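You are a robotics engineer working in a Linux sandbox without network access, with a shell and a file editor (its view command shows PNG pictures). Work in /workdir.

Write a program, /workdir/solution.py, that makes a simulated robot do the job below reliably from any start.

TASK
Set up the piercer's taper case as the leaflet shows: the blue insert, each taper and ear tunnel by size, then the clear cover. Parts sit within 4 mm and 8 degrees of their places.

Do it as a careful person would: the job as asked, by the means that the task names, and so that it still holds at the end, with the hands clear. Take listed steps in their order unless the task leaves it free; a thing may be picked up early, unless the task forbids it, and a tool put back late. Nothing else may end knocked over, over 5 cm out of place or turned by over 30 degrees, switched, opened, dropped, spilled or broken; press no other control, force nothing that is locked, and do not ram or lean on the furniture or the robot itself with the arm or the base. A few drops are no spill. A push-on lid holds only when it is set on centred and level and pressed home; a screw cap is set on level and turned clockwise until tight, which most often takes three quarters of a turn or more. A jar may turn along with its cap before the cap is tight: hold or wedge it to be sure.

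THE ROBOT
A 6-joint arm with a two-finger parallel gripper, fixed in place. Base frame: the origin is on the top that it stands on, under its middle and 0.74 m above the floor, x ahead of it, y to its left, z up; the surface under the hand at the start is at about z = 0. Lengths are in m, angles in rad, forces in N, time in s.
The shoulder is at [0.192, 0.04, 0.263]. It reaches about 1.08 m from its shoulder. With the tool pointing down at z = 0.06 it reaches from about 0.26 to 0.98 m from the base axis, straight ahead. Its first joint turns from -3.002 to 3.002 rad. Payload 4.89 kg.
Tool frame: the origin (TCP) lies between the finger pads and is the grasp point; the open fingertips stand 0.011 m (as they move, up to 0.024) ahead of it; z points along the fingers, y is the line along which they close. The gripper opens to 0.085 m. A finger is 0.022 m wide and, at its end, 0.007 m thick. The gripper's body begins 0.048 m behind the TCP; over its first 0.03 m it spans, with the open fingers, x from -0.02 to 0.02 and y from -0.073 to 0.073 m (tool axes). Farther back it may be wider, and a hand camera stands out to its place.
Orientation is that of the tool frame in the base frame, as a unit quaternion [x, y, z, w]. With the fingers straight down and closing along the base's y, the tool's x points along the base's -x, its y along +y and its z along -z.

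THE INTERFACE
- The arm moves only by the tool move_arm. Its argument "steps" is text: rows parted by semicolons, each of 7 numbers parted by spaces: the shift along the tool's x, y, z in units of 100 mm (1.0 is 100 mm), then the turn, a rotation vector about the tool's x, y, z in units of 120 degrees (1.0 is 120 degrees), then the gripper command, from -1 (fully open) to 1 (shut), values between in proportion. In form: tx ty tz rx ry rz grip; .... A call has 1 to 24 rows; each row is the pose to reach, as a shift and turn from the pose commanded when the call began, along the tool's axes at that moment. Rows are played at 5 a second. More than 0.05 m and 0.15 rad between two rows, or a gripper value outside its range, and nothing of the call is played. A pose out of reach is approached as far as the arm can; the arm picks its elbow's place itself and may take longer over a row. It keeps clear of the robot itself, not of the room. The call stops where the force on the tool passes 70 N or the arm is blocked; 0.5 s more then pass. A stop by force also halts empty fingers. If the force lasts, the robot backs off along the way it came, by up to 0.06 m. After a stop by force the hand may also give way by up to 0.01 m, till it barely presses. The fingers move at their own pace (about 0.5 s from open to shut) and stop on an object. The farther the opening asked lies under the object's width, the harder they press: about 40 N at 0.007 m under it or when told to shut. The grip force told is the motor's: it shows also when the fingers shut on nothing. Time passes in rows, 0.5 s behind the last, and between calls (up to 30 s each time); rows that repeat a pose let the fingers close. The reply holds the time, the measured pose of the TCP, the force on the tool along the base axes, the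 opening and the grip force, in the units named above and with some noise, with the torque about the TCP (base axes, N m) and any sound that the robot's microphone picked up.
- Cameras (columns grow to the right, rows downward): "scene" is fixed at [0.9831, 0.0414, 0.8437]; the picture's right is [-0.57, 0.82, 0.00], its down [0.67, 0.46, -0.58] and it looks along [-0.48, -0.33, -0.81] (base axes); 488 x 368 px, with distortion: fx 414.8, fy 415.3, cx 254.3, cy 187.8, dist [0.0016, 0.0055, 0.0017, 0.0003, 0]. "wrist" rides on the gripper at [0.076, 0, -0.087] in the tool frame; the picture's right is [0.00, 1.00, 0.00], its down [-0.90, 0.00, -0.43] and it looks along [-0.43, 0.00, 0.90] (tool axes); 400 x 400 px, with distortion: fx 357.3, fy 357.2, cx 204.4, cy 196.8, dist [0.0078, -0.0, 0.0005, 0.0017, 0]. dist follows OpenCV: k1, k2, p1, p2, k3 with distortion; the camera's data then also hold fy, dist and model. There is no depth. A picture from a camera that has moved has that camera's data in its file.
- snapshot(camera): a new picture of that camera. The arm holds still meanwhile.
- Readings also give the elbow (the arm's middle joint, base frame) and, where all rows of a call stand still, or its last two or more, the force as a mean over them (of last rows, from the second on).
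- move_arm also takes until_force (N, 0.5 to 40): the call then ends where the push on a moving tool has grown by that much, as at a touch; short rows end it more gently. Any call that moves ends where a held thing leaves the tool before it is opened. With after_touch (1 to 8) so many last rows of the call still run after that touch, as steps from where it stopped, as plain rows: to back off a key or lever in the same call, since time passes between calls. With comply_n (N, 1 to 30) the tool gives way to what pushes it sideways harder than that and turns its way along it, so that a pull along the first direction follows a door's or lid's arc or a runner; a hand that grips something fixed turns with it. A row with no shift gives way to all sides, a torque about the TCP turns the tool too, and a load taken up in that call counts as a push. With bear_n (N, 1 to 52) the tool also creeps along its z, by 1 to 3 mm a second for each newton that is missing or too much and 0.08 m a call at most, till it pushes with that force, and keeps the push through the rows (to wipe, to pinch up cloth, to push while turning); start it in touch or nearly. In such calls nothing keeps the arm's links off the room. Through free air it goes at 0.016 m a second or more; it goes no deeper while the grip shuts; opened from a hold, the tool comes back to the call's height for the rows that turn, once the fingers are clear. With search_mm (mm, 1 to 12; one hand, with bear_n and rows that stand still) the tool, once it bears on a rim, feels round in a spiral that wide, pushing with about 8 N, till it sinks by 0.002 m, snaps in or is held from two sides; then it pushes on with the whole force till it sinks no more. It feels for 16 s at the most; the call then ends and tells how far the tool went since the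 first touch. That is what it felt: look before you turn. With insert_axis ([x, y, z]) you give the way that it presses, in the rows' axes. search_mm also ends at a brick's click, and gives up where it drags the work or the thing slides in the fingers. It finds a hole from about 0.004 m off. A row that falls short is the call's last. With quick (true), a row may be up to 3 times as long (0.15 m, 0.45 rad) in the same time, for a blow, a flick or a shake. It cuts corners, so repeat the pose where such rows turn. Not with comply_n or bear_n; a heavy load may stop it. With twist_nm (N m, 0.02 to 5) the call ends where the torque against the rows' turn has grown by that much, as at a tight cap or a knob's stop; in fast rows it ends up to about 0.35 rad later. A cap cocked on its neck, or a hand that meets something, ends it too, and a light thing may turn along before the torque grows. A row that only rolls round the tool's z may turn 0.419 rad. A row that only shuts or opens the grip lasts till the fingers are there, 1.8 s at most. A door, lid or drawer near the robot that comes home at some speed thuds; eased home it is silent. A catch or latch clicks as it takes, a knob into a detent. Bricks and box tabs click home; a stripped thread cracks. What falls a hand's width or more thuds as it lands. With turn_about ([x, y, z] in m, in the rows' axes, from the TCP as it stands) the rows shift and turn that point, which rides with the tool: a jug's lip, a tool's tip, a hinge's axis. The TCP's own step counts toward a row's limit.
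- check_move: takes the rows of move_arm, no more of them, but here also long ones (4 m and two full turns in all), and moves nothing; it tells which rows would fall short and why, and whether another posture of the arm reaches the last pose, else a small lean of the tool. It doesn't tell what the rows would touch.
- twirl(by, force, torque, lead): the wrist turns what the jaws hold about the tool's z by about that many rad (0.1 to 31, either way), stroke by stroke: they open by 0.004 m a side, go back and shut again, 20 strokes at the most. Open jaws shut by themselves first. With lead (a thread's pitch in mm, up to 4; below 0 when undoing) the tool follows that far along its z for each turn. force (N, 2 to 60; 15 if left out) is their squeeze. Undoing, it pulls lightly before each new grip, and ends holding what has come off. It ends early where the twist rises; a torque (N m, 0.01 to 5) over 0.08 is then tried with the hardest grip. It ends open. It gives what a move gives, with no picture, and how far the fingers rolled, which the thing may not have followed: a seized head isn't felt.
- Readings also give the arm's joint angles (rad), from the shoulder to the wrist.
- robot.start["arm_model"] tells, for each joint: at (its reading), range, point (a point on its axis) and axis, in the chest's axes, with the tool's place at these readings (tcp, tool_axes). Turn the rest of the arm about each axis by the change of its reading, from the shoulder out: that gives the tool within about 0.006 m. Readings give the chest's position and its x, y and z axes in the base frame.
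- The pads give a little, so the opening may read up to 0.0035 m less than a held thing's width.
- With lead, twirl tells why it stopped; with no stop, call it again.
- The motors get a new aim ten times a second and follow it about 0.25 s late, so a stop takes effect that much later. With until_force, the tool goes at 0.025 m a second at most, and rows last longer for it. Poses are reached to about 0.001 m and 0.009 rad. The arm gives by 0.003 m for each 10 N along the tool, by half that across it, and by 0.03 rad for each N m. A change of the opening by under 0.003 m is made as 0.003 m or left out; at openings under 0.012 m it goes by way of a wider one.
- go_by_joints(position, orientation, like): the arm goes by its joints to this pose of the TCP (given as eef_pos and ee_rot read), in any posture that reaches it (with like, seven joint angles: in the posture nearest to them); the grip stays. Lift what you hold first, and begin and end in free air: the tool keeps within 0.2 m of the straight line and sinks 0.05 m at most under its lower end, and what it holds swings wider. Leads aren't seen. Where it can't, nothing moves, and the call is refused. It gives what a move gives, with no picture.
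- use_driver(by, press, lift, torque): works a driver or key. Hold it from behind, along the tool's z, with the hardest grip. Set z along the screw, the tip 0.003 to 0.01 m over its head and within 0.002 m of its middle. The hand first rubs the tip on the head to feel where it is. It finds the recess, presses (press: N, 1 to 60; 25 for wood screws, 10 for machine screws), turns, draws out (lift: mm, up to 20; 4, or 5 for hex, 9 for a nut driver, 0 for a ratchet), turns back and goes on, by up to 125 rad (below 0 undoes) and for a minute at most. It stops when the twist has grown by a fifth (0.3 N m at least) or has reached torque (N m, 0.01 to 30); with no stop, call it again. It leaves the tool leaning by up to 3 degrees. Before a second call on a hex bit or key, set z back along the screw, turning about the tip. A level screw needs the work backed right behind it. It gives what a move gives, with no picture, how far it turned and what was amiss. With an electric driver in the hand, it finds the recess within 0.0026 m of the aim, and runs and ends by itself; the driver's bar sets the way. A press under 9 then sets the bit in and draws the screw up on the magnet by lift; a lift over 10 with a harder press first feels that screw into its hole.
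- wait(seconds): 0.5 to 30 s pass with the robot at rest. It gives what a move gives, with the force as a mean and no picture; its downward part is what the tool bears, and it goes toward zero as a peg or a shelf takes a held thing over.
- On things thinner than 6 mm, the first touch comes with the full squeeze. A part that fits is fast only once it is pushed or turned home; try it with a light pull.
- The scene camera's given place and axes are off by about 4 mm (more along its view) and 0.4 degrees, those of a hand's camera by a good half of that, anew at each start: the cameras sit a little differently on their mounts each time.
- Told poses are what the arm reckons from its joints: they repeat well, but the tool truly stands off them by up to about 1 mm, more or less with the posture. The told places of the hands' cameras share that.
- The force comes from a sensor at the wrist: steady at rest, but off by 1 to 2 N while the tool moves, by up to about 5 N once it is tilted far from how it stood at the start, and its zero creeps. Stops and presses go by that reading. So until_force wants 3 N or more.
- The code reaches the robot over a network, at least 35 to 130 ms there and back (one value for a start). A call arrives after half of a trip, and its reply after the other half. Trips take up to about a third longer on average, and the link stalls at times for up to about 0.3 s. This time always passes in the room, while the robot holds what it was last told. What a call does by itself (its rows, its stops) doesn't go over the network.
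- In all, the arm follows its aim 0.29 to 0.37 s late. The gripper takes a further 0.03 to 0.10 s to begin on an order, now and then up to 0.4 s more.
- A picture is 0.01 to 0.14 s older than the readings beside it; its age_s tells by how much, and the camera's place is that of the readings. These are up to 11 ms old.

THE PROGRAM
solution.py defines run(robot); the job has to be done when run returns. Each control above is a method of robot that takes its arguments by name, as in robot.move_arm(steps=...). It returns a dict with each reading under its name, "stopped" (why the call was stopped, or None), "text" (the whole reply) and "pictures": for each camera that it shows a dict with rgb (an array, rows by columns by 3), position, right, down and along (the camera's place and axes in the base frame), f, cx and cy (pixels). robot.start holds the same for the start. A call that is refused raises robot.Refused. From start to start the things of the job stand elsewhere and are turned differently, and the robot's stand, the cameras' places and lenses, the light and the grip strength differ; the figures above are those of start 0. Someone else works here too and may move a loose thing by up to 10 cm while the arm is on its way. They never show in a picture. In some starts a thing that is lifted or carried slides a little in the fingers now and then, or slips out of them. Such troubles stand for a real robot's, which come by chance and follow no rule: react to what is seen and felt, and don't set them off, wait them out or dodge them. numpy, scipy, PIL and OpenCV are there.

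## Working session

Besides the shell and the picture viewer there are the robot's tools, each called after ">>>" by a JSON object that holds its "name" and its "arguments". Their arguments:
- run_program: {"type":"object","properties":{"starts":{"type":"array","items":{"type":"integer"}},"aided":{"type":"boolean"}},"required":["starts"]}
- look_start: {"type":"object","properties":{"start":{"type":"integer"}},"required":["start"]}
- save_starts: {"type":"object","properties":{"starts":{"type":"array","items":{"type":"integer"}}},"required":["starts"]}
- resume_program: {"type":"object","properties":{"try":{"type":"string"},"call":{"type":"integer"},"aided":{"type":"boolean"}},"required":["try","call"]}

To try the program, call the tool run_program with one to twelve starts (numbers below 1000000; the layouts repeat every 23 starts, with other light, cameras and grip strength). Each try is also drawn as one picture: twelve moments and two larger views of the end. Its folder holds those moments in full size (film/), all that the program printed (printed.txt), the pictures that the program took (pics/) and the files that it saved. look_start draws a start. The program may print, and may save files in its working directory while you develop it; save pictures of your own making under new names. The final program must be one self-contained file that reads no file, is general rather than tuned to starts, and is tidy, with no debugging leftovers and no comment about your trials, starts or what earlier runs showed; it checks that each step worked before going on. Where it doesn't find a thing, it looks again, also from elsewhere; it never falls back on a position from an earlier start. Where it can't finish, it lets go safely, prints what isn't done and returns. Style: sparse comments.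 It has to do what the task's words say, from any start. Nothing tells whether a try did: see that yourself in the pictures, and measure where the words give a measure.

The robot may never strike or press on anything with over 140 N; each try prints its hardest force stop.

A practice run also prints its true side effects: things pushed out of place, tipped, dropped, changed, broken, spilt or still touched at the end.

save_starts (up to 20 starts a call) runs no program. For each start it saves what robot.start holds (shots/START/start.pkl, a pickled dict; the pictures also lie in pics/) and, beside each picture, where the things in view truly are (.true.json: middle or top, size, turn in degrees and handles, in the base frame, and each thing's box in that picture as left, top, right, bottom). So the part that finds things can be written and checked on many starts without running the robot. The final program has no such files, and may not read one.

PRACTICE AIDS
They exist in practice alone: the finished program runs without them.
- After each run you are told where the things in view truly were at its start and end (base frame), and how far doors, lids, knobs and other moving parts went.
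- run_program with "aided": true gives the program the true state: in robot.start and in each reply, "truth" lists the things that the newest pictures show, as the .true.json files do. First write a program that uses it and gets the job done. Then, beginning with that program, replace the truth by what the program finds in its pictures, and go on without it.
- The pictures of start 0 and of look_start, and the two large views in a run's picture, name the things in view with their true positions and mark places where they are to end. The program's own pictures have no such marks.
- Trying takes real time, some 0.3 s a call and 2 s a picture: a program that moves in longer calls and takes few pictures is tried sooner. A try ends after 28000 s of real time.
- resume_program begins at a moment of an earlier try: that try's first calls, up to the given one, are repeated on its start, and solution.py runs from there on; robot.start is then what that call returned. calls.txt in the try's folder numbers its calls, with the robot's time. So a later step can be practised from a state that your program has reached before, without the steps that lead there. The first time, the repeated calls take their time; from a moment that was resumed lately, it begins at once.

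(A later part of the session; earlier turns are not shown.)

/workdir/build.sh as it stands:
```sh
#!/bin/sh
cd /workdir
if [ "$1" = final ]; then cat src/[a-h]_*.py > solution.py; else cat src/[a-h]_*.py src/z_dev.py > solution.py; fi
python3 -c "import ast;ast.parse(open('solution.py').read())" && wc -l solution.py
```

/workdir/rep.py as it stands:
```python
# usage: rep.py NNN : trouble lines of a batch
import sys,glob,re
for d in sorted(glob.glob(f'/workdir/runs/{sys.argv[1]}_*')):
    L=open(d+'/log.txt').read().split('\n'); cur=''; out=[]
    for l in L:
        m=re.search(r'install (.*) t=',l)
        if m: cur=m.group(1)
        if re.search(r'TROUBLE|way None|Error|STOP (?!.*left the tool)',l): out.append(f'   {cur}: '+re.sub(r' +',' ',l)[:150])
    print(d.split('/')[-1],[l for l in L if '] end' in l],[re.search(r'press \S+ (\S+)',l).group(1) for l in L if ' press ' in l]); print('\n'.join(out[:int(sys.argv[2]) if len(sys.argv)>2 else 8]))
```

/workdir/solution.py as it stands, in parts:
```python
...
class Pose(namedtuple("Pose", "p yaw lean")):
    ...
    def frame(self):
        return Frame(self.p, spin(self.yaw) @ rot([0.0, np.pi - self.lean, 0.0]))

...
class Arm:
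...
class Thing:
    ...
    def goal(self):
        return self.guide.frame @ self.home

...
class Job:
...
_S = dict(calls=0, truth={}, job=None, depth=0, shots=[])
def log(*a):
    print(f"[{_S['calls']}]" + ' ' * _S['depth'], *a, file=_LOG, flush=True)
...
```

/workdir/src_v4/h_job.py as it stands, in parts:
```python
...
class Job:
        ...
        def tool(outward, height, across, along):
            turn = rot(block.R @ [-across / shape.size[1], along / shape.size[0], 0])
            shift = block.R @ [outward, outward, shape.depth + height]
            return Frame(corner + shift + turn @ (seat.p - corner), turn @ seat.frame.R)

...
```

>>> {"name": "run_program", "arguments": {"starts": [186,189,190,198,199,200,201,202,203,204,205,206], "aided": true}}

```text
start 186: the program ran to its end; ended at 1064 s after 567 calls; force stops 0; side effects: none; picture: runs/046_start186/film.png
truly, at the start (base frame, m): taper case middle [0.692, -0.198, 0.007], turned -180.0 degrees; taper insert middle [0.721, -0.336, 0.008], turned 177.0 degrees; taper middle [0.935, -0.232, 0.041], turned -144.0 degrees; ear tunnel middle [0.439, -0.244, 0.014], turned 179.0 degrees; taper middle [0.925, -0.312, 0.042], turned -144.0 degrees; ear tunnel middle [0.494, -0.191, 0.014], turned 179.0 degrees; taper middle [1.015, -0.245, 0.044], turned -144.0 degrees; ear tunnel middle [0.435, -0.035, 0.008], turned 42.0 degrees; taper middle [0.98, -0.199, 0.045], turned -144.0 degrees; ear tunnel middle [0.378, -0.216, 0.014], turned -53.0 degrees; taper middle [0.97, -0.279, 0.047], turned -144.0 degrees; ear tunnel middle [0.493, -0.245, 0.014], turned 179.0 degrees; taper middle [0.896, -0.02, 0.042], turned -28.0 degrees; ear tunnel middle [0.575, -0.016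, 0.008], turned 169.0 degrees; case cover middle [0.383, -0.376, 0.058], turned 160.0 degrees
truly, at the end (base frame, m): taper case middle [0.689, -0.198, 0.007], turned -180.0 degrees; taper insert middle [0.69, -0.221, 0.012], turned -180.0 degrees; taper middle [0.778, -0.22, 0.039], turned -54.0 degrees; ear tunnel middle [0.777, -0.173, 0.012], turned -76.0 degrees; taper middle [0.745, -0.22, 0.04], turned 7.0 degrees; ear tunnel middle [0.745, -0.174, 0.012], turned 149.0 degrees; taper middle [0.711, -0.221, 0.042], turned -83.0 degrees; ear tunnel middle [0.711, -0.174, 0.012], turned 18.0 degrees; taper middle [0.676, -0.221, 0.043], turned -98.0 degrees; ear tunnel middle [0.676, -0.175, 0.012], turned -35.0 degrees; taper middle [0.64, -0.221, 0.045], turned -128.0 degrees; ear tunnel middle [0.64, -0.175, 0.012], turned -156.0 degrees; taper middle [0.604, -0.221, 0.046], turned 62.0 degrees; ear tunnel middle [0.602, -0.175, 0.012], turned -156.0 degrees; case cover middle [0.688, -0.198, 0.062], turned -180.0 degrees; drying rack middle [0.952, -0.255, 0.009], turned -144.0 degrees
The case is set up.

start 189: the program ran to its end; ended at 1125 s after 613 calls; force stops 0; side effects: none; picture: runs/046_start189/film.png
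truly, at the start (base frame, m): taper case middle [0.604, -0.132, 0.007], turned 139.0 degrees; taper insert middle [0.603, -0.327, 0.008], turned 178.0 degrees; taper middle [0.851, -0.229, 0.041], turned -172.0 degrees; ear tunnel middle [0.311, -0.252, 0.014], turned 28.0 degrees; taper middle [0.803, -0.294, 0.042], turned -172.0 degrees; ear tunnel middle [0.441, -0.134, 0.008], turned 66.0 degrees; taper middle [0.914, -0.279, 0.044], turned -172.0 degrees; ear tunnel middle [0.309, -0.049, 0.008], turned -150.0 degrees; taper middle [0.906, -0.222, 0.045], turned -172.0 degrees; ear tunnel middle [0.235, -0.254, 0.009], turned -97.0 degrees; taper middle [0.858, -0.287, 0.047], turned -172.0 degrees; ear tunnel middle [0.422, -0.248, 0.011], turned -98.0 degrees; taper middle [0.824, -0.084, 0.042], turned 50.0 degrees; ear tunnel middle [0.365, -0.135, 0.008], turned 180.0 degrees; case cover middle [0.326, -0.379, 0.058], turned 11.0 degrees; drip board middle [0.334, -0.224, 0.003], turned 179.0 degrees
truly, at the end (base frame, m): taper case middle [0.602, -0.132, 0.007], turned 139.0 degrees; taper insert middle [0.588, -0.149, 0.012], turned 139.0 degrees; taper middle [0.655, -0.206, 0.039], turned -78.0 degrees; ear tunnel middle [0.685, -0.171, 0.012], turned 31.0 degrees; taper middle [0.631, -0.186, 0.04], turned 101.0 degrees; ear tunnel middle [0.66, -0.151, 0.012], turned 96.0 degrees; taper middle [0.605, -0.163, 0.042], turned -94.0 degrees; ear tunnel middle [0.635, -0.129, 0.012], turned -131.0 degrees; taper middle [0.579, -0.14, 0.043], turned 102.0 degrees; ear tunnel middle [0.608, -0.106, 0.012], turned 62.0 degrees; taper middle [0.551, -0.117, 0.045], turned -78.0 degrees; ear tunnel middle [0.581, -0.082, 0.012], turned 160.0 degrees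; taper middle [0.523, -0.092, 0.046], turned 144.0 degrees; ear tunnel middle [0.553, -0.057, 0.012], turned -140.0 degrees; case cover middle [0.603, -0.133, 0.062], turned -41.0 degrees; drying rack middle [0.854, -0.258, 0.009], turned -173.0 degrees
The case is set up.

start 190: the program ran to its end; ended at 1227 s after 618 calls; force stops 0; side effects: none; picture: runs/046_start190/film.png
truly, at the start (base frame, m): taper case middle [0.6, -0.157, 0.007], turned -180.0 degrees; taper insert middle [0.613, -0.279, 0.008], turned -164.0 degrees; taper middle [0.887, -0.202, 0.041], turned 163.0 degrees; ear tunnel middle [0.334, -0.169, 0.014], turned 121.0 degrees; taper middle [0.816, -0.24, 0.042], turned 163.0 degrees; ear tunnel middle [0.509, -0.032, 0.008], turned -129.0 degrees; taper middle [0.923, -0.274, 0.044], turned 163.0 degrees; ear tunnel middle [0.193, -0.171, 0.008], turned 60.0 degrees; taper middle [0.94, -0.218, 0.045], turned 163.0 degrees; ear tunnel middle [0.299, -0.184, 0.014], turned -142.0 degrees; taper middle [0.87, -0.257, 0.047], turned 163.0 degrees; ear tunnel middle [0.409, -0.191, 0.012], turned -4.0 degrees; taper middle [0.771, 0.019, 0.042], turned -79.0 degrees; ear tunnel middle [0.374, -0.103, 0.014], turned -62.0 degrees; case cover middle [0.278, -0.35, 0.058], turned -5.0 degrees; twine reel middle [0.24, -0.51, 0.03], turned 130.0 degrees
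truly, at the end (base frame, m): taper case middle [0.597, -0.157, 0.007], turned 180.0 degrees; taper insert middle [0.598, -0.179, 0.012], turned 179.0 degrees; taper middle [0.686, -0.18, 0.039], turned -149.0 degrees; ear tunnel middle [0.685, -0.133, 0.012], turned -164.0 degrees; taper middle [0.653, -0.179, 0.04], turned -138.0 degrees; ear tunnel middle [0.654, -0.133, 0.012], turned -159.0 degrees; taper middle [0.62, -0.179, 0.042], turned 42.0 degrees; ear tunnel middle [0.62, -0.133, 0.012], turned -148.0 degrees; taper middle [0.584, -0.179, 0.043], turned -107.0 degrees; ear tunnel middle [0.585, -0.132, 0.012], turned -143.0 degrees; taper middle [0.548, -0.179, 0.045], turned 72.0 degrees; ear tunnel middle [0.549, -0.133, 0.012], turned 137.0 degrees; taper middle [0.511, -0.179, 0.046], turned 11.0 degrees; ear tunnel middle [0.512, -0.132, 0.012], turned -43.0 degrees; case cover middle [0.596, -0.157, 0.062], turned 0.0 degrees; drying rack middle [0.878, -0.229, 0.009], turned 163.0 degrees
Trying again, as something is in the way.
Trying again, as the 20 mm ear tunnel is no longer where it was.
The case is set up.

start 198: the program ran to its end; ended at 1125 s after 594 calls; force stops 0; side effects: none; picture: runs/046_start198/film.png
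truly, at the start (base frame, m): taper case middle [0.579, -0.073, 0.007], turned -65.0 degrees; taper insert middle [0.551, -0.332, 0.008], turned -30.0 degrees; taper middle [0.842, -0.174, 0.041], turned 177.0 degrees; ear tunnel middle [0.339, -0.242, 0.014], turned -169.0 degrees; taper middle [0.783, -0.229, 0.042], turned 177.0 degrees; ear tunnel middle [0.435, -0.035, 0.008], turned -107.0 degrees; taper middle [0.894, -0.235, 0.044], turned 177.0 degrees; ear tunnel middle [0.265, -0.061, 0.008], turned -115.0 degrees; taper middle [0.898, -0.178, 0.045], turned 177.0 degrees; ear tunnel middle [0.286, -0.253, 0.014], turned -169.0 degrees; taper middle [0.839, -0.232, 0.047], turned 177.0 degrees; ear tunnel middle [0.403, -0.229, 0.014], turned 144.0 degrees; taper middle [0.74, -0.072, 0.042], turned -96.0 degrees; ear tunnel middle [0.357, -0.02, 0.008], turned 37.0 degrees; case cover middle [0.267, -0.399, 0.058], turned 179.0 degrees; twine reel middle [0.19, -0.56, 0.03], turned 130.0 degrees
truly, at the end (base frame, m): taper case middle [0.578, -0.072, 0.007], turned -65.0 degrees; taper insert middle [0.598, -0.063, 0.012], turned -65.0 degrees; taper middle [0.562, 0.017, 0.039], turned 81.0 degrees; ear tunnel middle [0.518, -0.003, 0.012], turned -174.0 degrees; taper middle [0.574, -0.013, 0.04], turned -98.0 degrees; ear tunnel middle [0.533, -0.031, 0.012], turned -156.0 degrees; taper middle [0.589, -0.043, 0.042], turned 66.0 degrees; ear tunnel middle [0.547, -0.062, 0.012], turned 141.0 degrees; taper middle [0.603, -0.075, 0.043], turned -99.0 degrees; ear tunnel middle [0.562, -0.095, 0.012], turned -149.0 degrees; taper middle [0.619, -0.107, 0.045], turned -99.0 degrees; ear tunnel middle [0.577, -0.126, 0.012], turned 112.0 degrees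; taper middle [0.635, -0.141, 0.046], turned -11.0 degrees; ear tunnel middle [0.593, -0.16, 0.012], turned 65.0 degrees; case cover middle [0.577, -0.071, 0.062], turned 115.0 degrees; drying rack middle [0.84, -0.203, 0.009], turned 177.0 degrees
Trying again, as the load slipped.
The case is set up.

start 199: the program ran to its end; ended at 1488 s after 774 calls; force stops 0; side effects: none; picture: runs/046_start199/film.png
truly, at the start (base frame, m): taper case middle [0.616, -0.164, 0.007], turned 92.0 degrees; taper insert middle [0.646, -0.329, 0.008], turned 0.0 degrees; taper middle [0.932, -0.189, 0.041], turned 177.0 degrees; ear tunnel middle [0.509, -0.282, 0.008], turned 40.0 degrees; taper middle [0.873, -0.244, 0.042], turned 177.0 degrees; ear tunnel middle [0.497, -0.163, 0.01], turned -23.0 degrees; taper middle [0.984, -0.251, 0.044], turned 177.0 degrees; ear tunnel middle [0.31, -0.299, 0.008], turned 54.0 degrees; taper middle [0.988, -0.193, 0.045], turned 177.0 degrees; ear tunnel middle [0.385, -0.255, 0.014], turned -93.0 degrees; taper middle [0.929, -0.247, 0.047], turned 177.0 degrees; ear tunnel middle [0.473, -0.211, 0.014], turned -58.0 degrees; taper middle [0.843, -0.126, 0.042], turned 117.0 degrees; ear tunnel middle [0.41, -0.146, 0.012], turned 113.0 degrees; case cover middle [0.443, -0.464, 0.058], turned 93.0 degrees; drip board middle [0.412, -0.206, 0.003], turned -174.0 degrees
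truly, at the end (base frame, m): taper case middle [0.615, -0.161, 0.007], turned 92.0 degrees; taper insert middle [0.594, -0.162, 0.012], turned 93.0 degrees; taper middle [0.598, -0.25, 0.039], turned 59.0 degrees; ear tunnel middle [0.643, -0.248, 0.012], turned 88.0 degrees; taper middle [0.596, -0.218, 0.04], turned -106.0 degrees; ear tunnel middle [0.642, -0.215, 0.012], turned 133.0 degrees; taper middle [0.595, -0.184, 0.042], turned 74.0 degrees; ear tunnel middle [0.64, -0.182, 0.012], turned 81.0 degrees; taper middle [0.593, -0.149, 0.043], turned 120.0 degrees; ear tunnel middle [0.639, -0.147, 0.012], turned -66.0 degrees; taper middle [0.592, -0.114, 0.045], turned -123.0 degrees; ear tunnel middle [0.638, -0.11, 0.012], turned -31.0 degrees; taper middle [0.59, -0.076, 0.046], turned -150.0 degrees; ear tunnel middle [0.636, -0.074, 0.012], turned -159.0 degrees; case cover middle [0.615, -0.16, 0.062], turned 92.0 degrees; drip board middle [0.412, -0.206, 0.003], turned -174.0 degrees
Trying again, as the 18 mm taper does not go in.
Trying again, as the 10 mm ear tunnel is no longer where it was.
Trying again, as the load slipped.
The case is set up.

start 200: the program ran to its end; ended at 1158 s after 621 calls; force stops 0; side effects: none; picture: runs/046_start200/film.png
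truly, at the start (base frame, m): taper case middle [0.564, -0.111, 0.007], turned -89.0 degrees; taper insert middle [0.585, -0.341, 0.008], turned 168.0 degrees; taper middle [0.858, -0.296, 0.041], turned 157.0 degrees; ear tunnel middle [0.35, -0.189, 0.014], turned 76.0 degrees; taper middle [0.784, -0.327, 0.042], turned 157.0 degrees; ear tunnel middle [0.383, -0.079, 0.007], turned 0.0 degrees; taper middle [0.887, -0.371, 0.044], turned 157.0 degrees; ear tunnel middle [0.306, -0.272, 0.008], turned -12.0 degrees; taper middle [0.909, -0.318, 0.045], turned 157.0 degrees; ear tunnel middle [0.288, -0.161, 0.014], turned 46.0 degrees; taper middle [0.835, -0.349, 0.047], turned 157.0 degrees; ear tunnel middle [0.415, -0.177, 0.014], turned 176.0 degrees; taper middle [0.733, -0.122, 0.042], turned 28.0 degrees; ear tunnel middle [0.351, -0.088, 0.013], turned -149.0 degrees; case cover middle [0.309, -0.367, 0.058], turned 1.0 degrees
truly, at the end (base frame, m): taper case middle [0.564, -0.112, 0.007], turned -89.0 degrees; taper insert middle [0.586, -0.111, 0.012], turned -89.0 degrees; taper middle [0.584, -0.024, 0.039], turned -127.0 degrees; ear tunnel middle [0.539, -0.025, 0.012], turned 47.0 degrees; taper middle [0.585, -0.056, 0.04], turned -112.0 degrees; ear tunnel middle [0.539, -0.057, 0.012], turned 102.0 degrees; taper middle [0.586, -0.09, 0.042], turned -127.0 degrees; ear tunnel middle [0.54, -0.091, 0.012], turned 53.0 degrees; taper middle [0.587, -0.124, 0.043], turned 68.0 degrees; ear tunnel middle [0.54, -0.125, 0.012], turned -28.0 degrees; taper middle [0.587, -0.16, 0.045], turned -112.0 degrees; ear tunnel middle [0.541, -0.161, 0.012], turned 153.0 degrees; taper middle [0.588, -0.197, 0.046], turned 119.0 degrees; ear tunnel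 middle [0.542, -0.199, 0.012], turned -15.0 degrees; case cover middle [0.563, -0.114, 0.062], turned -89.0 degrees; drip board middle [0.363, -0.146, 0.003], turned 176.0 degrees
The case is set up.

start 201: the program ran to its end; ended at 1130 s after 600 calls; force stops 0; side effects: none; picture: runs/046_start201/film.png
truly, at the start (base frame, m): taper case middle [0.645, -0.21, 0.007], turned 171.0 degrees; taper insert middle [0.641, -0.356, 0.008], turned -177.0 degrees; taper middle [0.923, -0.178, 0.041], turned 148.0 degrees; ear tunnel middle [0.41, -0.228, 0.014], turned -180.0 degrees; taper middle [0.845, -0.197, 0.042], turned 148.0 degrees; ear tunnel middle [0.47, -0.092, 0.008], turned -87.0 degrees; taper middle [0.939, -0.257, 0.044], turned 148.0 degrees; ear tunnel middle [0.353, -0.058, 0.008], turned -98.0 degrees; taper middle [0.97, -0.208, 0.045], turned 148.0 degrees; ear tunnel middle [0.3, -0.175, 0.008], turned 57.0 degrees; taper middle [0.892, -0.227, 0.047], turned 148.0 degrees; ear tunnel middle [0.463, -0.263, 0.011], turned -122.0 degrees; taper middle [0.857, -0.131, 0.048], turned 23.0 degrees; ear tunnel middle [0.393, -0.035, 0.008], turned 21.0 degrees; case cover middle [0.399, -0.403, 0.058], turned 178.0 degrees; drip board middle [0.41, -0.201, 0.003], turned -180.0 degrees
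truly, at the end (base frame, m): taper case middle [0.642, -0.21, 0.007], turned 171.0 degrees; taper insert middle [0.639, -0.232, 0.012], turned 171.0 degrees; taper middle [0.726, -0.245, 0.039], turned -146.0 degrees; ear tunnel middle [0.732, -0.2, 0.012], turned -173.0 degrees; taper middle [0.694, -0.24, 0.04], turned 34.0 degrees; ear tunnel middle [0.701, -0.195, 0.012], turned -111.0 degrees; taper middle [0.661, -0.236, 0.042], turned 124.0 degrees; ear tunnel middle [0.668, -0.19, 0.012], turned -32.0 degrees; taper middle [0.626, -0.23, 0.043], turned -161.0 degrees; ear tunnel middle [0.633, -0.184, 0.012], turned 167.0 degrees; taper middle [0.59, -0.224, 0.045], turned 65.0 degrees; ear tunnel middle [0.598, -0.179, 0.012], turned 36.0 degrees; taper middle [0.554, -0.219, 0.046], turned 118.0 degrees; ear tunnel middle [0.561, -0.173, 0.012], turned -7.0 degrees; case cover middle [0.641, -0.21, 0.062], turned 171.0 degrees; drying rack middle [0.907, -0.203, 0.009], turned 148.0 degrees
Trying again, as the 20 mm ear tunnel is no longer where it was.
The case is set up.

start 202: the program ran to its end; ended at 1304 s after 677 calls; force stops 0; side effects: none; picture: runs/046_start202/film.png
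truly, at the start (base frame, m): taper case middle [0.709, -0.142, 0.007], turned 1.0 degrees; taper insert middle [0.686, -0.3, 0.008], turned -176.0 degrees; taper middle [0.944, -0.213, 0.041], turned 179.0 degrees; ear tunnel middle [0.562, -0.201, 0.008], turned 158.0 degrees; taper middle [0.887, -0.27, 0.042], turned 179.0 degrees; ear tunnel middle [0.532, -0.272, 0.008], turned -163.0 degrees; taper middle [0.999, -0.272, 0.044], turned 179.0 degrees; taper middle [1.0, -0.215, 0.045], turned 179.0 degrees; ear tunnel middle [0.378, -0.198, 0.011], turned 19.0 degrees; taper middle [0.943, -0.271, 0.047], turned 179.0 degrees; ear tunnel middle [0.47, -0.2, 0.011], turned -171.0 degrees; taper middle [0.926, -0.112, 0.042], turned -3.0 degrees; ear tunnel middle [0.403, -0.146, 0.014], turned -121.0 degrees; case cover middle [0.42, -0.386, 0.058], turned -13.0 degrees; drip board middle [0.421, -0.138, 0.003], turned 178.0 degrees
truly, at the end (base frame, m): taper case middle [0.706, -0.141, 0.007], turned 1.0 degrees; taper insert middle [0.707, -0.12, 0.012], turned 1.0 degrees; taper middle [0.619, -0.122, 0.039], turned -45.0 degrees; ear tunnel middle [0.619, -0.167, 0.012], turned 41.0 degrees; taper middle [0.651, -0.121, 0.04], turned 45.0 degrees; ear tunnel middle [0.651, -0.166, 0.012], turned -172.0 degrees; taper middle [0.685, -0.12, 0.042], turned -14.0 degrees; ear tunnel middle [0.685, -0.166, 0.012], turned 179.0 degrees; taper middle [0.72, -0.119, 0.043], turned -15.0 degrees; ear tunnel middle [0.72, -0.165, 0.012], turned 174.0 degrees; taper middle [0.755, -0.119, 0.045], turned -14.0 degrees; ear tunnel middle [0.756, -0.165, 0.012], turned 11.0 degrees; taper middle [0.793, -0.118, 0.046], turned -92.0 degrees; ear tunnel middle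 [0.793, -0.163, 0.012], turned -87.0 degrees; case cover middle [0.706, -0.141, 0.062], turned 1.0 degrees; drying rack middle [0.943, -0.242, 0.009], turned 179.0 degrees
Trying again, as the 14 mm ear tunnel is no longer where it was.
The case is set up.

start 203: the program ran to its end; ended at 1010 s after 558 calls; force stops 0; side effects: none; picture: runs/046_start203/film.png
truly, at the start (base frame, m): taper case middle [0.648, -0.152, 0.007], turned -60.0 degrees; taper insert middle [0.621, -0.341, 0.008], turned -177.0 degrees; taper middle [0.883, -0.207, 0.041], turned 171.0 degrees; ear tunnel middle [0.413, -0.256, 0.014], turned 179.0 degrees; taper middle [0.818, -0.255, 0.042], turned 171.0 degrees; ear tunnel middle [0.501, -0.16, 0.008], turned -110.0 degrees; taper middle [0.929, -0.273, 0.044], turned 171.0 degrees; ear tunnel middle [0.385, -0.127, 0.008], turned -158.0 degrees; taper middle [0.938, -0.216, 0.045], turned 171.0 degrees; ear tunnel middle [0.39, -0.261, 0.014], turned 46.0 degrees; taper middle [0.874, -0.264, 0.047], turned 171.0 degrees; ear tunnel middle [0.504, -0.231, 0.008], turned -107.0 degrees; taper middle [0.878, -0.135, 0.042], turned -74.0 degrees; ear tunnel middle [0.473, -0.106, 0.008], turned 64.0 degrees; case cover middle [0.349, -0.354, 0.058], turned 179.0 degrees; drip board middle [0.413, -0.229, 0.003], turned 179.0 degrees
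truly, at the end (base frame, m): taper case middle [0.647, -0.15, 0.007], turned -61.0 degrees; taper insert middle [0.666, -0.139, 0.012], turned -61.0 degrees; taper middle [0.623, -0.062, 0.039], turned 81.0 degrees; ear tunnel middle [0.583, -0.085, 0.012], turned 13.0 degrees; taper middle [0.639, -0.091, 0.04], turned -99.0 degrees; ear tunnel middle [0.599, -0.113, 0.012], turned -155.0 degrees; taper middle [0.655, -0.119, 0.042], turned -99.0 degrees; ear tunnel middle [0.616, -0.142, 0.012], turned -163.0 degrees; taper middle [0.672, -0.151, 0.043], turned -100.0 degrees; ear tunnel middle [0.632, -0.173, 0.012], turned 69.0 degrees; taper middle [0.69, -0.181, 0.045], turned -101.0 degrees; ear tunnel middle [0.65, -0.205, 0.012], turned -112.0 degrees; taper middle [0.707, -0.215, 0.046], turned 15.0 degrees; ear tunnel middle [0.668, -0.237, 0.012], turned 99.0 degrees; case cover middle [0.647, -0.15, 0.062], turned 119.0 degrees; drying rack middle [0.878, -0.236, 0.009], turned 171.0 degrees
The case is set up.

start 204: the program ran to its end; ended at 1525 s after 830 calls; force stops 0; side effects: none; picture: runs/046_start204/film.png
truly, at the start (base frame, m): taper case middle [0.497, -0.136, 0.007], turned -83.0 degrees; taper insert middle [0.493, -0.33, 0.008], turned 169.0 degrees; taper middle [0.802, -0.242, 0.041], turned 143.0 degrees; ear tunnel middle [0.198, -0.279, 0.014], turned -167.0 degrees; taper middle [0.722, -0.254, 0.042], turned 143.0 degrees; ear tunnel middle [0.366, -0.132, 0.008], turned -16.0 degrees; taper middle [0.812, -0.322, 0.044], turned 143.0 degrees; ear tunnel middle [0.174, -0.218, 0.011], turned -1.0 degrees; taper middle [0.847, -0.276, 0.045], turned 143.0 degrees; ear tunnel middle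 [0.136, -0.287, 0.008], turned 146.0 degrees; taper middle [0.767, -0.288, 0.047], turned 143.0 degrees; ear tunnel middle [0.304, -0.255, 0.014], turned -94.0 degrees; taper middle [0.6, -0.033, 0.042], turned 64.0 degrees; ear tunnel middle [0.251, -0.193, 0.012], turned -156.0 degrees; case cover middle [0.248, -0.42, 0.058], turned -179.0 degrees
truly, at the end (base frame, m): taper case middle [0.497, -0.137, 0.007], turned -82.0 degrees; taper insert middle [0.519, -0.134, 0.012], turned -82.0 degrees; taper middle [0.507, -0.046, 0.039], turned -139.0 degrees; ear tunnel middle [0.462, -0.052, 0.012], turned -174.0 degrees; taper middle [0.512, -0.079, 0.04], turned 45.0 degrees; ear tunnel middle [0.466, -0.084, 0.012], turned 108.0 degrees; taper middle [0.515, -0.113, 0.042], turned -119.0 degrees; ear tunnel middle [0.47, -0.117, 0.012], turned 163.0 degrees; taper middle [0.521, -0.146, 0.043], turned 44.0 degrees; ear tunnel middle [0.475, -0.152, 0.012], turned 109.0 degrees; taper middle [0.525, -0.182, 0.045], turned -135.0 degrees; ear tunnel middle [0.479, -0.188, 0.012], turned -126.0 degrees; taper middle [0.53, -0.22, 0.046], turned 162.0 degrees; ear tunnel middle [0.484, -0.225, 0.012], turned -84.0 degrees; case cover middle [0.497, -0.138, 0.062], turned 98.0 degrees; leaflet middle [0.684, -0.494, 0.133], turned -176.0 degrees
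Trying again, as the 12 mm ear tunnel is no longer where it was.
Trying again, as the load slipped.
Trying again, as the load slipped.
The case is set up.

start 205: the program ran to its end; ended at 1065 s after 559 calls; force stops 0; side effects: none; picture: runs/046_start205/film.png
truly, at the start (base frame, m): taper case middle [0.609, -0.231, 0.007], turned -179.0 degrees; taper insert middle [0.595, -0.347, 0.008], turned -5.0 degrees; taper middle [0.874, -0.278, 0.041], turned 144.0 degrees; ear tunnel middle [0.38, -0.254, 0.014], turned 51.0 degrees; taper middle [0.795, -0.292, 0.042], turned 144.0 degrees; ear tunnel middle [0.585, -0.009, 0.008], turned -115.0 degrees; taper middle [0.885, -0.358, 0.044], turned 144.0 degrees; ear tunnel middle [0.32, -0.138, 0.008], turned -2.0 degrees; taper middle [0.919, -0.312, 0.045], turned 144.0 degrees; ear tunnel middle [0.213, -0.254, 0.008], turned 110.0 degrees; taper middle [0.84, -0.325, 0.047], turned 144.0 degrees; ear tunnel middle [0.417, -0.271, 0.014], turned -1.0 degrees; taper middle [0.662, -0.024, 0.042], turned -75.0 degrees; ear tunnel middle [0.451, -0.055, 0.008], turned -163.0 degrees; case cover middle [0.32, -0.363, 0.058], turned -178.0 degrees; drip board middle [0.354, -0.22, 0.003], turned 179.0 degrees
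truly, at the end (base frame, m): taper case middle [0.609, -0.232, 0.007], turned -179.0 degrees; taper insert middle [0.611, -0.254, 0.012], turned -179.0 degrees; taper middle [0.698, -0.253, 0.039], turned -140.0 degrees; ear tunnel middle [0.696, -0.206, 0.012], turned -144.0 degrees; taper middle [0.666, -0.253, 0.04], turned -141.0 degrees; ear tunnel middle [0.665, -0.207, 0.012], turned -144.0 degrees; taper middle [0.632, -0.254, 0.042], turned -125.0 degrees; ear tunnel middle [0.632, -0.208, 0.012], turned -47.0 degrees; taper middle [0.598, -0.254, 0.043], turned -125.0 degrees; ear tunnel middle [0.597, -0.208, 0.012], turned 110.0 degrees; taper middle [0.562, -0.254, 0.045], turned -125.0 degrees; ear tunnel middle [0.56, -0.208, 0.012], turned 0.0 degrees; taper middle [0.524, -0.255, 0.046], turned 16.0 degrees; ear tunnel middle [0.523, -0.209, 0.012], turned -127.0 degrees; case cover middle [0.61, -0.232, 0.062], turned -179.0 degrees; drying rack middle [0.857, -0.302, 0.009], turned 144.0 degrees
The case is set up.

start 206: the program ran to its end; ended at 1193 s after 620 calls; force stops 0; side effects: none; picture: runs/046_start206/film.png
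truly, at the start (base frame, m): taper case middle [0.684, -0.134, 0.007], turned 45.0 degrees; taper insert middle [0.692, -0.335, 0.008], turned 13.0 degrees; taper middle [0.923, -0.269, 0.041], turned -167.0 degrees; ear tunnel middle [0.46, -0.228, 0.014], turned -180.0 degrees; taper middle [0.882, -0.338, 0.042], turned -167.0 degrees; ear tunnel middle [0.499, -0.119, 0.008], turned -110.0 degrees; taper middle [0.991, -0.313, 0.044], turned -167.0 degrees; ear tunnel middle [0.412, -0.062, 0.008], turned 17.0 degrees; taper middle [0.978, -0.256, 0.045], turned -167.0 degrees; ear tunnel middle [0.386, -0.229, 0.014], turned -164.0 degrees; taper middle [0.936, -0.325, 0.047], turned -167.0 degrees; ear tunnel middle [0.514, -0.228, 0.014], turned -180.0 degrees; taper middle [0.864, -0.091, 0.042], turned 83.0 degrees; ear tunnel middle [0.513, -0.057, 0.008], turned 8.0 degrees; case cover middle [0.424, -0.334, 0.058], turned 178.0 degrees; drip board middle [0.46, -0.201, 0.003], turned -180.0 degrees
truly, at the end (base frame, m): taper case middle [0.682, -0.135, 0.007], turned 45.0 degrees; taper insert middle [0.667, -0.119, 0.012], turned 45.0 degrees; taper middle [0.605, -0.181, 0.039], turned 177.0 degrees; ear tunnel middle [0.636, -0.214, 0.012], turned 29.0 degrees; taper middle [0.628, -0.159, 0.04], turned -107.0 degrees; ear tunnel middle [0.66, -0.191, 0.012], turned 86.0 degrees; taper middle [0.652, -0.135, 0.042], turned 43.0 degrees; ear tunnel middle [0.683, -0.168, 0.012], turned -38.0 degrees; taper middle [0.677, -0.11, 0.043], turned 74.0 degrees; ear tunnel middle [0.708, -0.143, 0.012], turned 50.0 degrees; taper middle [0.702, -0.084, 0.045], turned 29.0 degrees; ear tunnel middle [0.734, -0.118, 0.012], turned 50.0 degrees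; taper middle [0.729, -0.059, 0.046], turned 127.0 degrees; ear tunnel middle [0.76, -0.091, 0.012], turned 13.0 degrees; case cover middle [0.681, -0.135, 0.062], turned -135.0 degrees; drying rack middle [0.93, -0.297, 0.009], turned -167.0 degrees
Trying again, as the 12 mm ear tunnel is no longer where it was.
The case is set up.
```

```bash
cd /workdir; python3 rep.py 046 6 | grep -v "^$" | cut -c1-190; awk '/install 18 mm taper/{f=1} f{print; n++} n>42{exit}' runs/046_start199/log.txt | cut -c1-170 | tail -38
```

```text
046_start186 ['[567] end 1063.5 cpu=66'] ['0.4', '-0.2', '-0.1']
046_start189 ['[613] end 1124.6 cpu=78'] ['0.1', '-0.4', '-0.3']
046_start190 ['[618] end 1226.8 cpu=72'] ['0.5', '-0.1', '-0.2']
   14 mm ear tunnel: [376] STOP None | ["out of reach, approached as far as the arm can: row 18 (row 18: the arm would meet the robot's body; short by 0.006 m and 0.0 rad)
   14 mm ear tunnel: [376] TROUBLE in pick : something is in the way w 29.3 at [ 194.3 -174.8 78.4]
   20 mm ear tunnel: [518] TROUBLE in pick : the 20 mm ear tunnel is no longer where it was w 34.3 at [ 374.5 -102. 67.1]
046_start198 ['[594] end 1125.2 cpu=65'] ['0.7', '-0.1', '0.2']
   cover: [528] TROUBLE in place : the load slipped w 0.0 at [ 314.8 -340.1 170.7]
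046_start199 ['[774] end 1487.7 cpu=96'] ['0.2', '-0.4', '-0.0']
   18 mm taper: [286] TROUBLE in place : the 18 mm taper does not go in w 19.2 at [ 591. -113. 59.4]
   10 mm ear tunnel: [372] TROUBLE in pick : the 10 mm ear tunnel is no longer where it was w 24.4 at [ 508.7 -282. 60.9]
   10 mm ear tunnel: [403] TROUBLE in place : the load slipped w 0.0 at [ 647. -341.1 60.8]
046_start200 ['[621] end 1158.4 cpu=65'] ['-0.1', '0.2', '-0.2']
046_start201 ['[600] end 1129.7 cpu=69'] ['0.3', '-0.2', '-0.1']
   20 mm ear tunnel: [501] TROUBLE in pick : the 20 mm ear tunnel is no longer where it was w 35.2 at [393. -35.1 60.8]
046_start202 ['[677] end 1304.2 cpu=72'] ['0.5', '-0.3', '-0.1']
   14 mm ear tunnel: [414] TROUBLE in pick : the 14 mm ear tunnel is no longer where it was w 29.1 at [ 538.7 -261.3 61. ]
046_start203 ['[558] end 1010.4 cpu=76'] ['-0.4', '0.2', '-0.1']
046_start204 ['[830] end 1525.3 cpu=91'] ['-0.1', '-0.1', '-0.1']
   12 mm ear tunnel: [356] TROUBLE in pick : the 12 mm ear tunnel is no longer where it was w 26.5 at [ 366.3 -131.2 61.2]
   16 mm ear tunnel: [484] TROUBLE in place : the load slipped w 0.0 at [ 414.8 -178.4 60.9]
   20 mm ear tunnel: [569] TROUBLE in set_down : the load slipped w 0.0 at [ 390.5 -174.7 64.6]
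046_start205 ['[559] end 1065.2 cpu=66'] ['-0.4', '-0.7', '-0.3']
046_start206 ['[620] end 1193.1 cpu=75'] ['0.0', '0.0', '-0.0']
   12 mm ear tunnel: [355] TROUBLE in pick : the 12 mm ear tunnel is no longer where it was w 27.0 at [ 498.9 -118.9 61.4]
[241]   chose (928.5,-247.1,47.4) yaw -0 lean 0 gap 37.2
[244]   track 18 mm taper True q 0.50 (928.8,-247.3,46.2) tilt 0 err [-0.2 -0.3 -0.8] true tilt 0
[247]   opening 0.0 -> 19.6 40.4
[247]  place 18 mm taper t=509.8 cpu=56
[247]   chose (591.4,-115.1,45.5) yaw -87 lean 0 gap 17.1
[247]   way (20, 'level 35')
[254]   hold slid 0.0 [-0.4  0.  41.5] lean 0.1 w 19.2 (592.1,-114.7,75.1) tilt 0 err [  0.1 -12.7  -0.9] true tilt 2
[254]   track case True q 0.74 (615.5,-162.9,7.0) yaw 92.5 tilt 0.0 err [-0.5  0.1  0. ] true yaw 92.0 tilt 0
[254]   track insert True q 0.64 (593.6,-165.0,11.5) yaw 92.6 tilt 0.0 err [-0.4 -1.  -0.5] true yaw 93.0 tilt 0
[256]   hold slid 0.0 [-0.4  0.  41.5] lean 0.1 w 19.2 (590.8,-115.8,79.6) tilt 0 err [ -0.2 -11.8  -1.4] true tilt 2
[256]   track case True q 0.74 (615.3,-162.9,7.0) yaw 92.5 tilt 0.0 err [-0.7  0.1  0. ] true yaw 92.0 tilt 0
[256]   track insert True q 0.62 (593.4,-165.1,11.5) yaw 92.6 tilt 0.0 err [-0.6 -1.1 -0.5] true yaw 93.0 tilt 0
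[258]   feel 4 off [ 0.2 -0.1 14.7] mrad [-5.5 -3.8 -3.9] F [-0.2, -1.4, 0.0] T [0.22, -0.05, 0.0]
[260]   hold slid 0.0 [-0.4  0.  41.5] lean 0.1 w 19.2 (591.2,-116.0,79.2) tilt 1 err [  0.2 -12.   -0.8] true tilt 1
[260]   track case True q 0.74 (615.5,-162.8,7.0) yaw 92.5 tilt 0.0 err [-0.5  0.2  0. ] true yaw 92.0 tilt 0
[260]   track insert True q 0.60 (593.6,-165.0,11.5) yaw 92.5 tilt 0.0 err [-0.4 -1.  -0.5] true yaw 93.0 tilt 0
[262]   feel 4 off [ 0.1 -0.3 14.4] mrad [ 0.1 -3.7 -5.4] F [0.0, -0.7, 0.8] T [0.09, -0.02, 0.0]
[264]   hold slid 0.0 [-0.4  0.  41.5] lean 0.1 w 19.2 (591.4,-116.6,78.8) tilt 0 err [  0.4 -12.6  -1.2] true tilt 1
[264]   track case True q 0.73 (615.6,-163.1,7.0) yaw 92.5 tilt 0.0 err [-0.4 -0.1  0. ] true yaw 92.0 tilt 0
[264]   track insert True q 0.62 (593.7,-165.4,11.5) yaw 92.6 tilt 0.0 err [-0.3 -1.4 -0.5] true yaw 93.0 tilt 0
[266]   feel 4 off [ 0.4  0.6 14.3] mrad [-2.8  1.9  3.1] F [-0.5, -1.2, 0.1] T [0.14, -0.06, 0.01]
[268]   hold slid 0.0 [-0.4  0.  41.5] lean 0.1 w 19.2 (590.9,-116.3,79.2) tilt 0 err [  0.9 -12.3  -0.8] true tilt 1
[268]   track case True q 0.74 (615.5,-162.9,7.0) yaw 92.5 tilt 0.0 err [-0.5  0.1  0. ] true yaw 92.0 tilt 0
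[268]   track insert True q 0.60 (593.6,-165.2,11.5) yaw 92.6 tilt 0.0 err [-0.4 -1.2 -0.5] true yaw 93.0 tilt 0
[270]   feel 4 off [-0.2 -0.2 14.2] mrad [-2.8  1.9  4.6] F [0.3, -1.1, -0.2] T [0.14, 0.01, 0.01]
[272]   hold slid 0.0 [-0.4  0.  41.5] lean 0.1 w 19.2 (591.3,-115.9,79.0) tilt 0 err [  0.3 -11.9  -1. ] true tilt 1
[272]   track case True q 0.75 (615.5,-163.0,7.0) yaw 92.5 tilt 0.0 err [-0.5 -0.   0. ] true yaw 92.0 tilt 0
[272]   track insert True q 0.61 (593.6,-164.8,11.5) yaw 92.6 tilt 0.0 err [-0.4 -0.8 -0.5] true yaw 93.0 tilt 0
[274]   feel 4 off [ 0.2 -0.1 13.9] mrad [4.1 9.2 4.6] F [-0.1, -0.9, 0.1] T [0.14, -0.01, 0.01]
[276]   hold slid 0.0 [-0.4  0.  41.5] lean 0.1 w 19.2 (591.2,-115.2,79.4) tilt 0 err [  0.2 -12.2  -1.6] true tilt 1
[276]   track case True q 0.74 (615.4,-163.0,7.0) yaw 92.5 tilt 0.0 err [-0.6  0.   0. ] true yaw 92.0 tilt 0
[276]   track insert True q 0.63 (593.5,-165.1,11.5) yaw 92.6 tilt 0.0 err [-0.5 -1.1 -0.5] true yaw 93.0 tilt 0
[278]   feel 4 off [ 0.1 -0.7 14.2] mrad [-1.4  3.4  4.6] F [0.1, -0.7, 0.1] T [0.11, 0.0, 0.0]
[280]   hold slid 0.0 [-0.4  0.  41.5] lean 0.1 w 19.2 (590.9,-115.8,78.7) tilt 0 err [ -0.1 -11.8  -1.3] true tilt 1
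[280]   track case True q 0.73 (615.3,-162.7,7.0) yaw 92.5 tilt 0.0 err [-0.7  0.3  0. ] true yaw 92.0 tilt 0
[280]   track insert True q 0.60 (593.5,-164.5,11.5) yaw 92.6 tilt 0.0 err [-0.5 -0.5 -0.5] true yaw 93.0 tilt 0
[282]   feel 4 off [-0.5 -0.1 14.1] mrad [-5.6 -1.   1.7] F [0.0, -0.7, 0.4] T [0.11, 0.0, 0.0]
[284]   hold slid 0.0 [-0.4  0.  41.5] lean 0.1 w 19.2 (592.1,-115.3,79.7) tilt 0 err [  0.1 -11.3  -1.3] true tilt 1
```

```bash
cd /workdir; cp -r src src_v11; cat > x_drop.py <<'E'

# ======== dev: let each taper go once on its way
_D = dict(rng=None, done=set(), at={})
_play = Arm.play
def _drop_play(self, frames, **options):
    j = _S['job']; t = j.load
    if t is not None and isinstance(t.shape, Taper) and t.name not in _D['done'] and 'bring' in [x.name for x in _tb.extract_stack()]:
        if _D['rng'] is None: _D['rng'] = np.random.default_rng(int(abs(j.case.frame.p[0]) * 1e7))
        far = np.linalg.norm((self.tool.p - t.goal.p)[:2]); moving = np.linalg.norm((frames[min(1, len(frames) - 1)].p - self.tool.p)[:2]) > 0.01
        at = _D['at'].setdefault(t.name, far * _D['rng'].uniform(0.15, 1.1))
        if moving and far < max(at, 0.1):
            _D['done'].add(t.name); log('INJECT', t.name, f'far {far*1e3:.0f}', self.tool.p * 1e3)
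            hold, self.hold, self.opening = self.hold, 0.0, self.width + 0.004
            _play(self, frames[:2])
            self.hold, self.opening = hold, 0.0
            return _play(self, [self.tool] * 3)
    return _play(self, frames, **options)
Arm.play = _drop_play
_install = Job.install
def _short(self, part):
    if part in self.tunnels: raise KeyError('tapers done')
    return _install(self, part)
Job.install = _short
ATTEMPTS = 10
E
./build.sh; cat x_drop.py >> solution.py
```

```text
1741 solution.py
```

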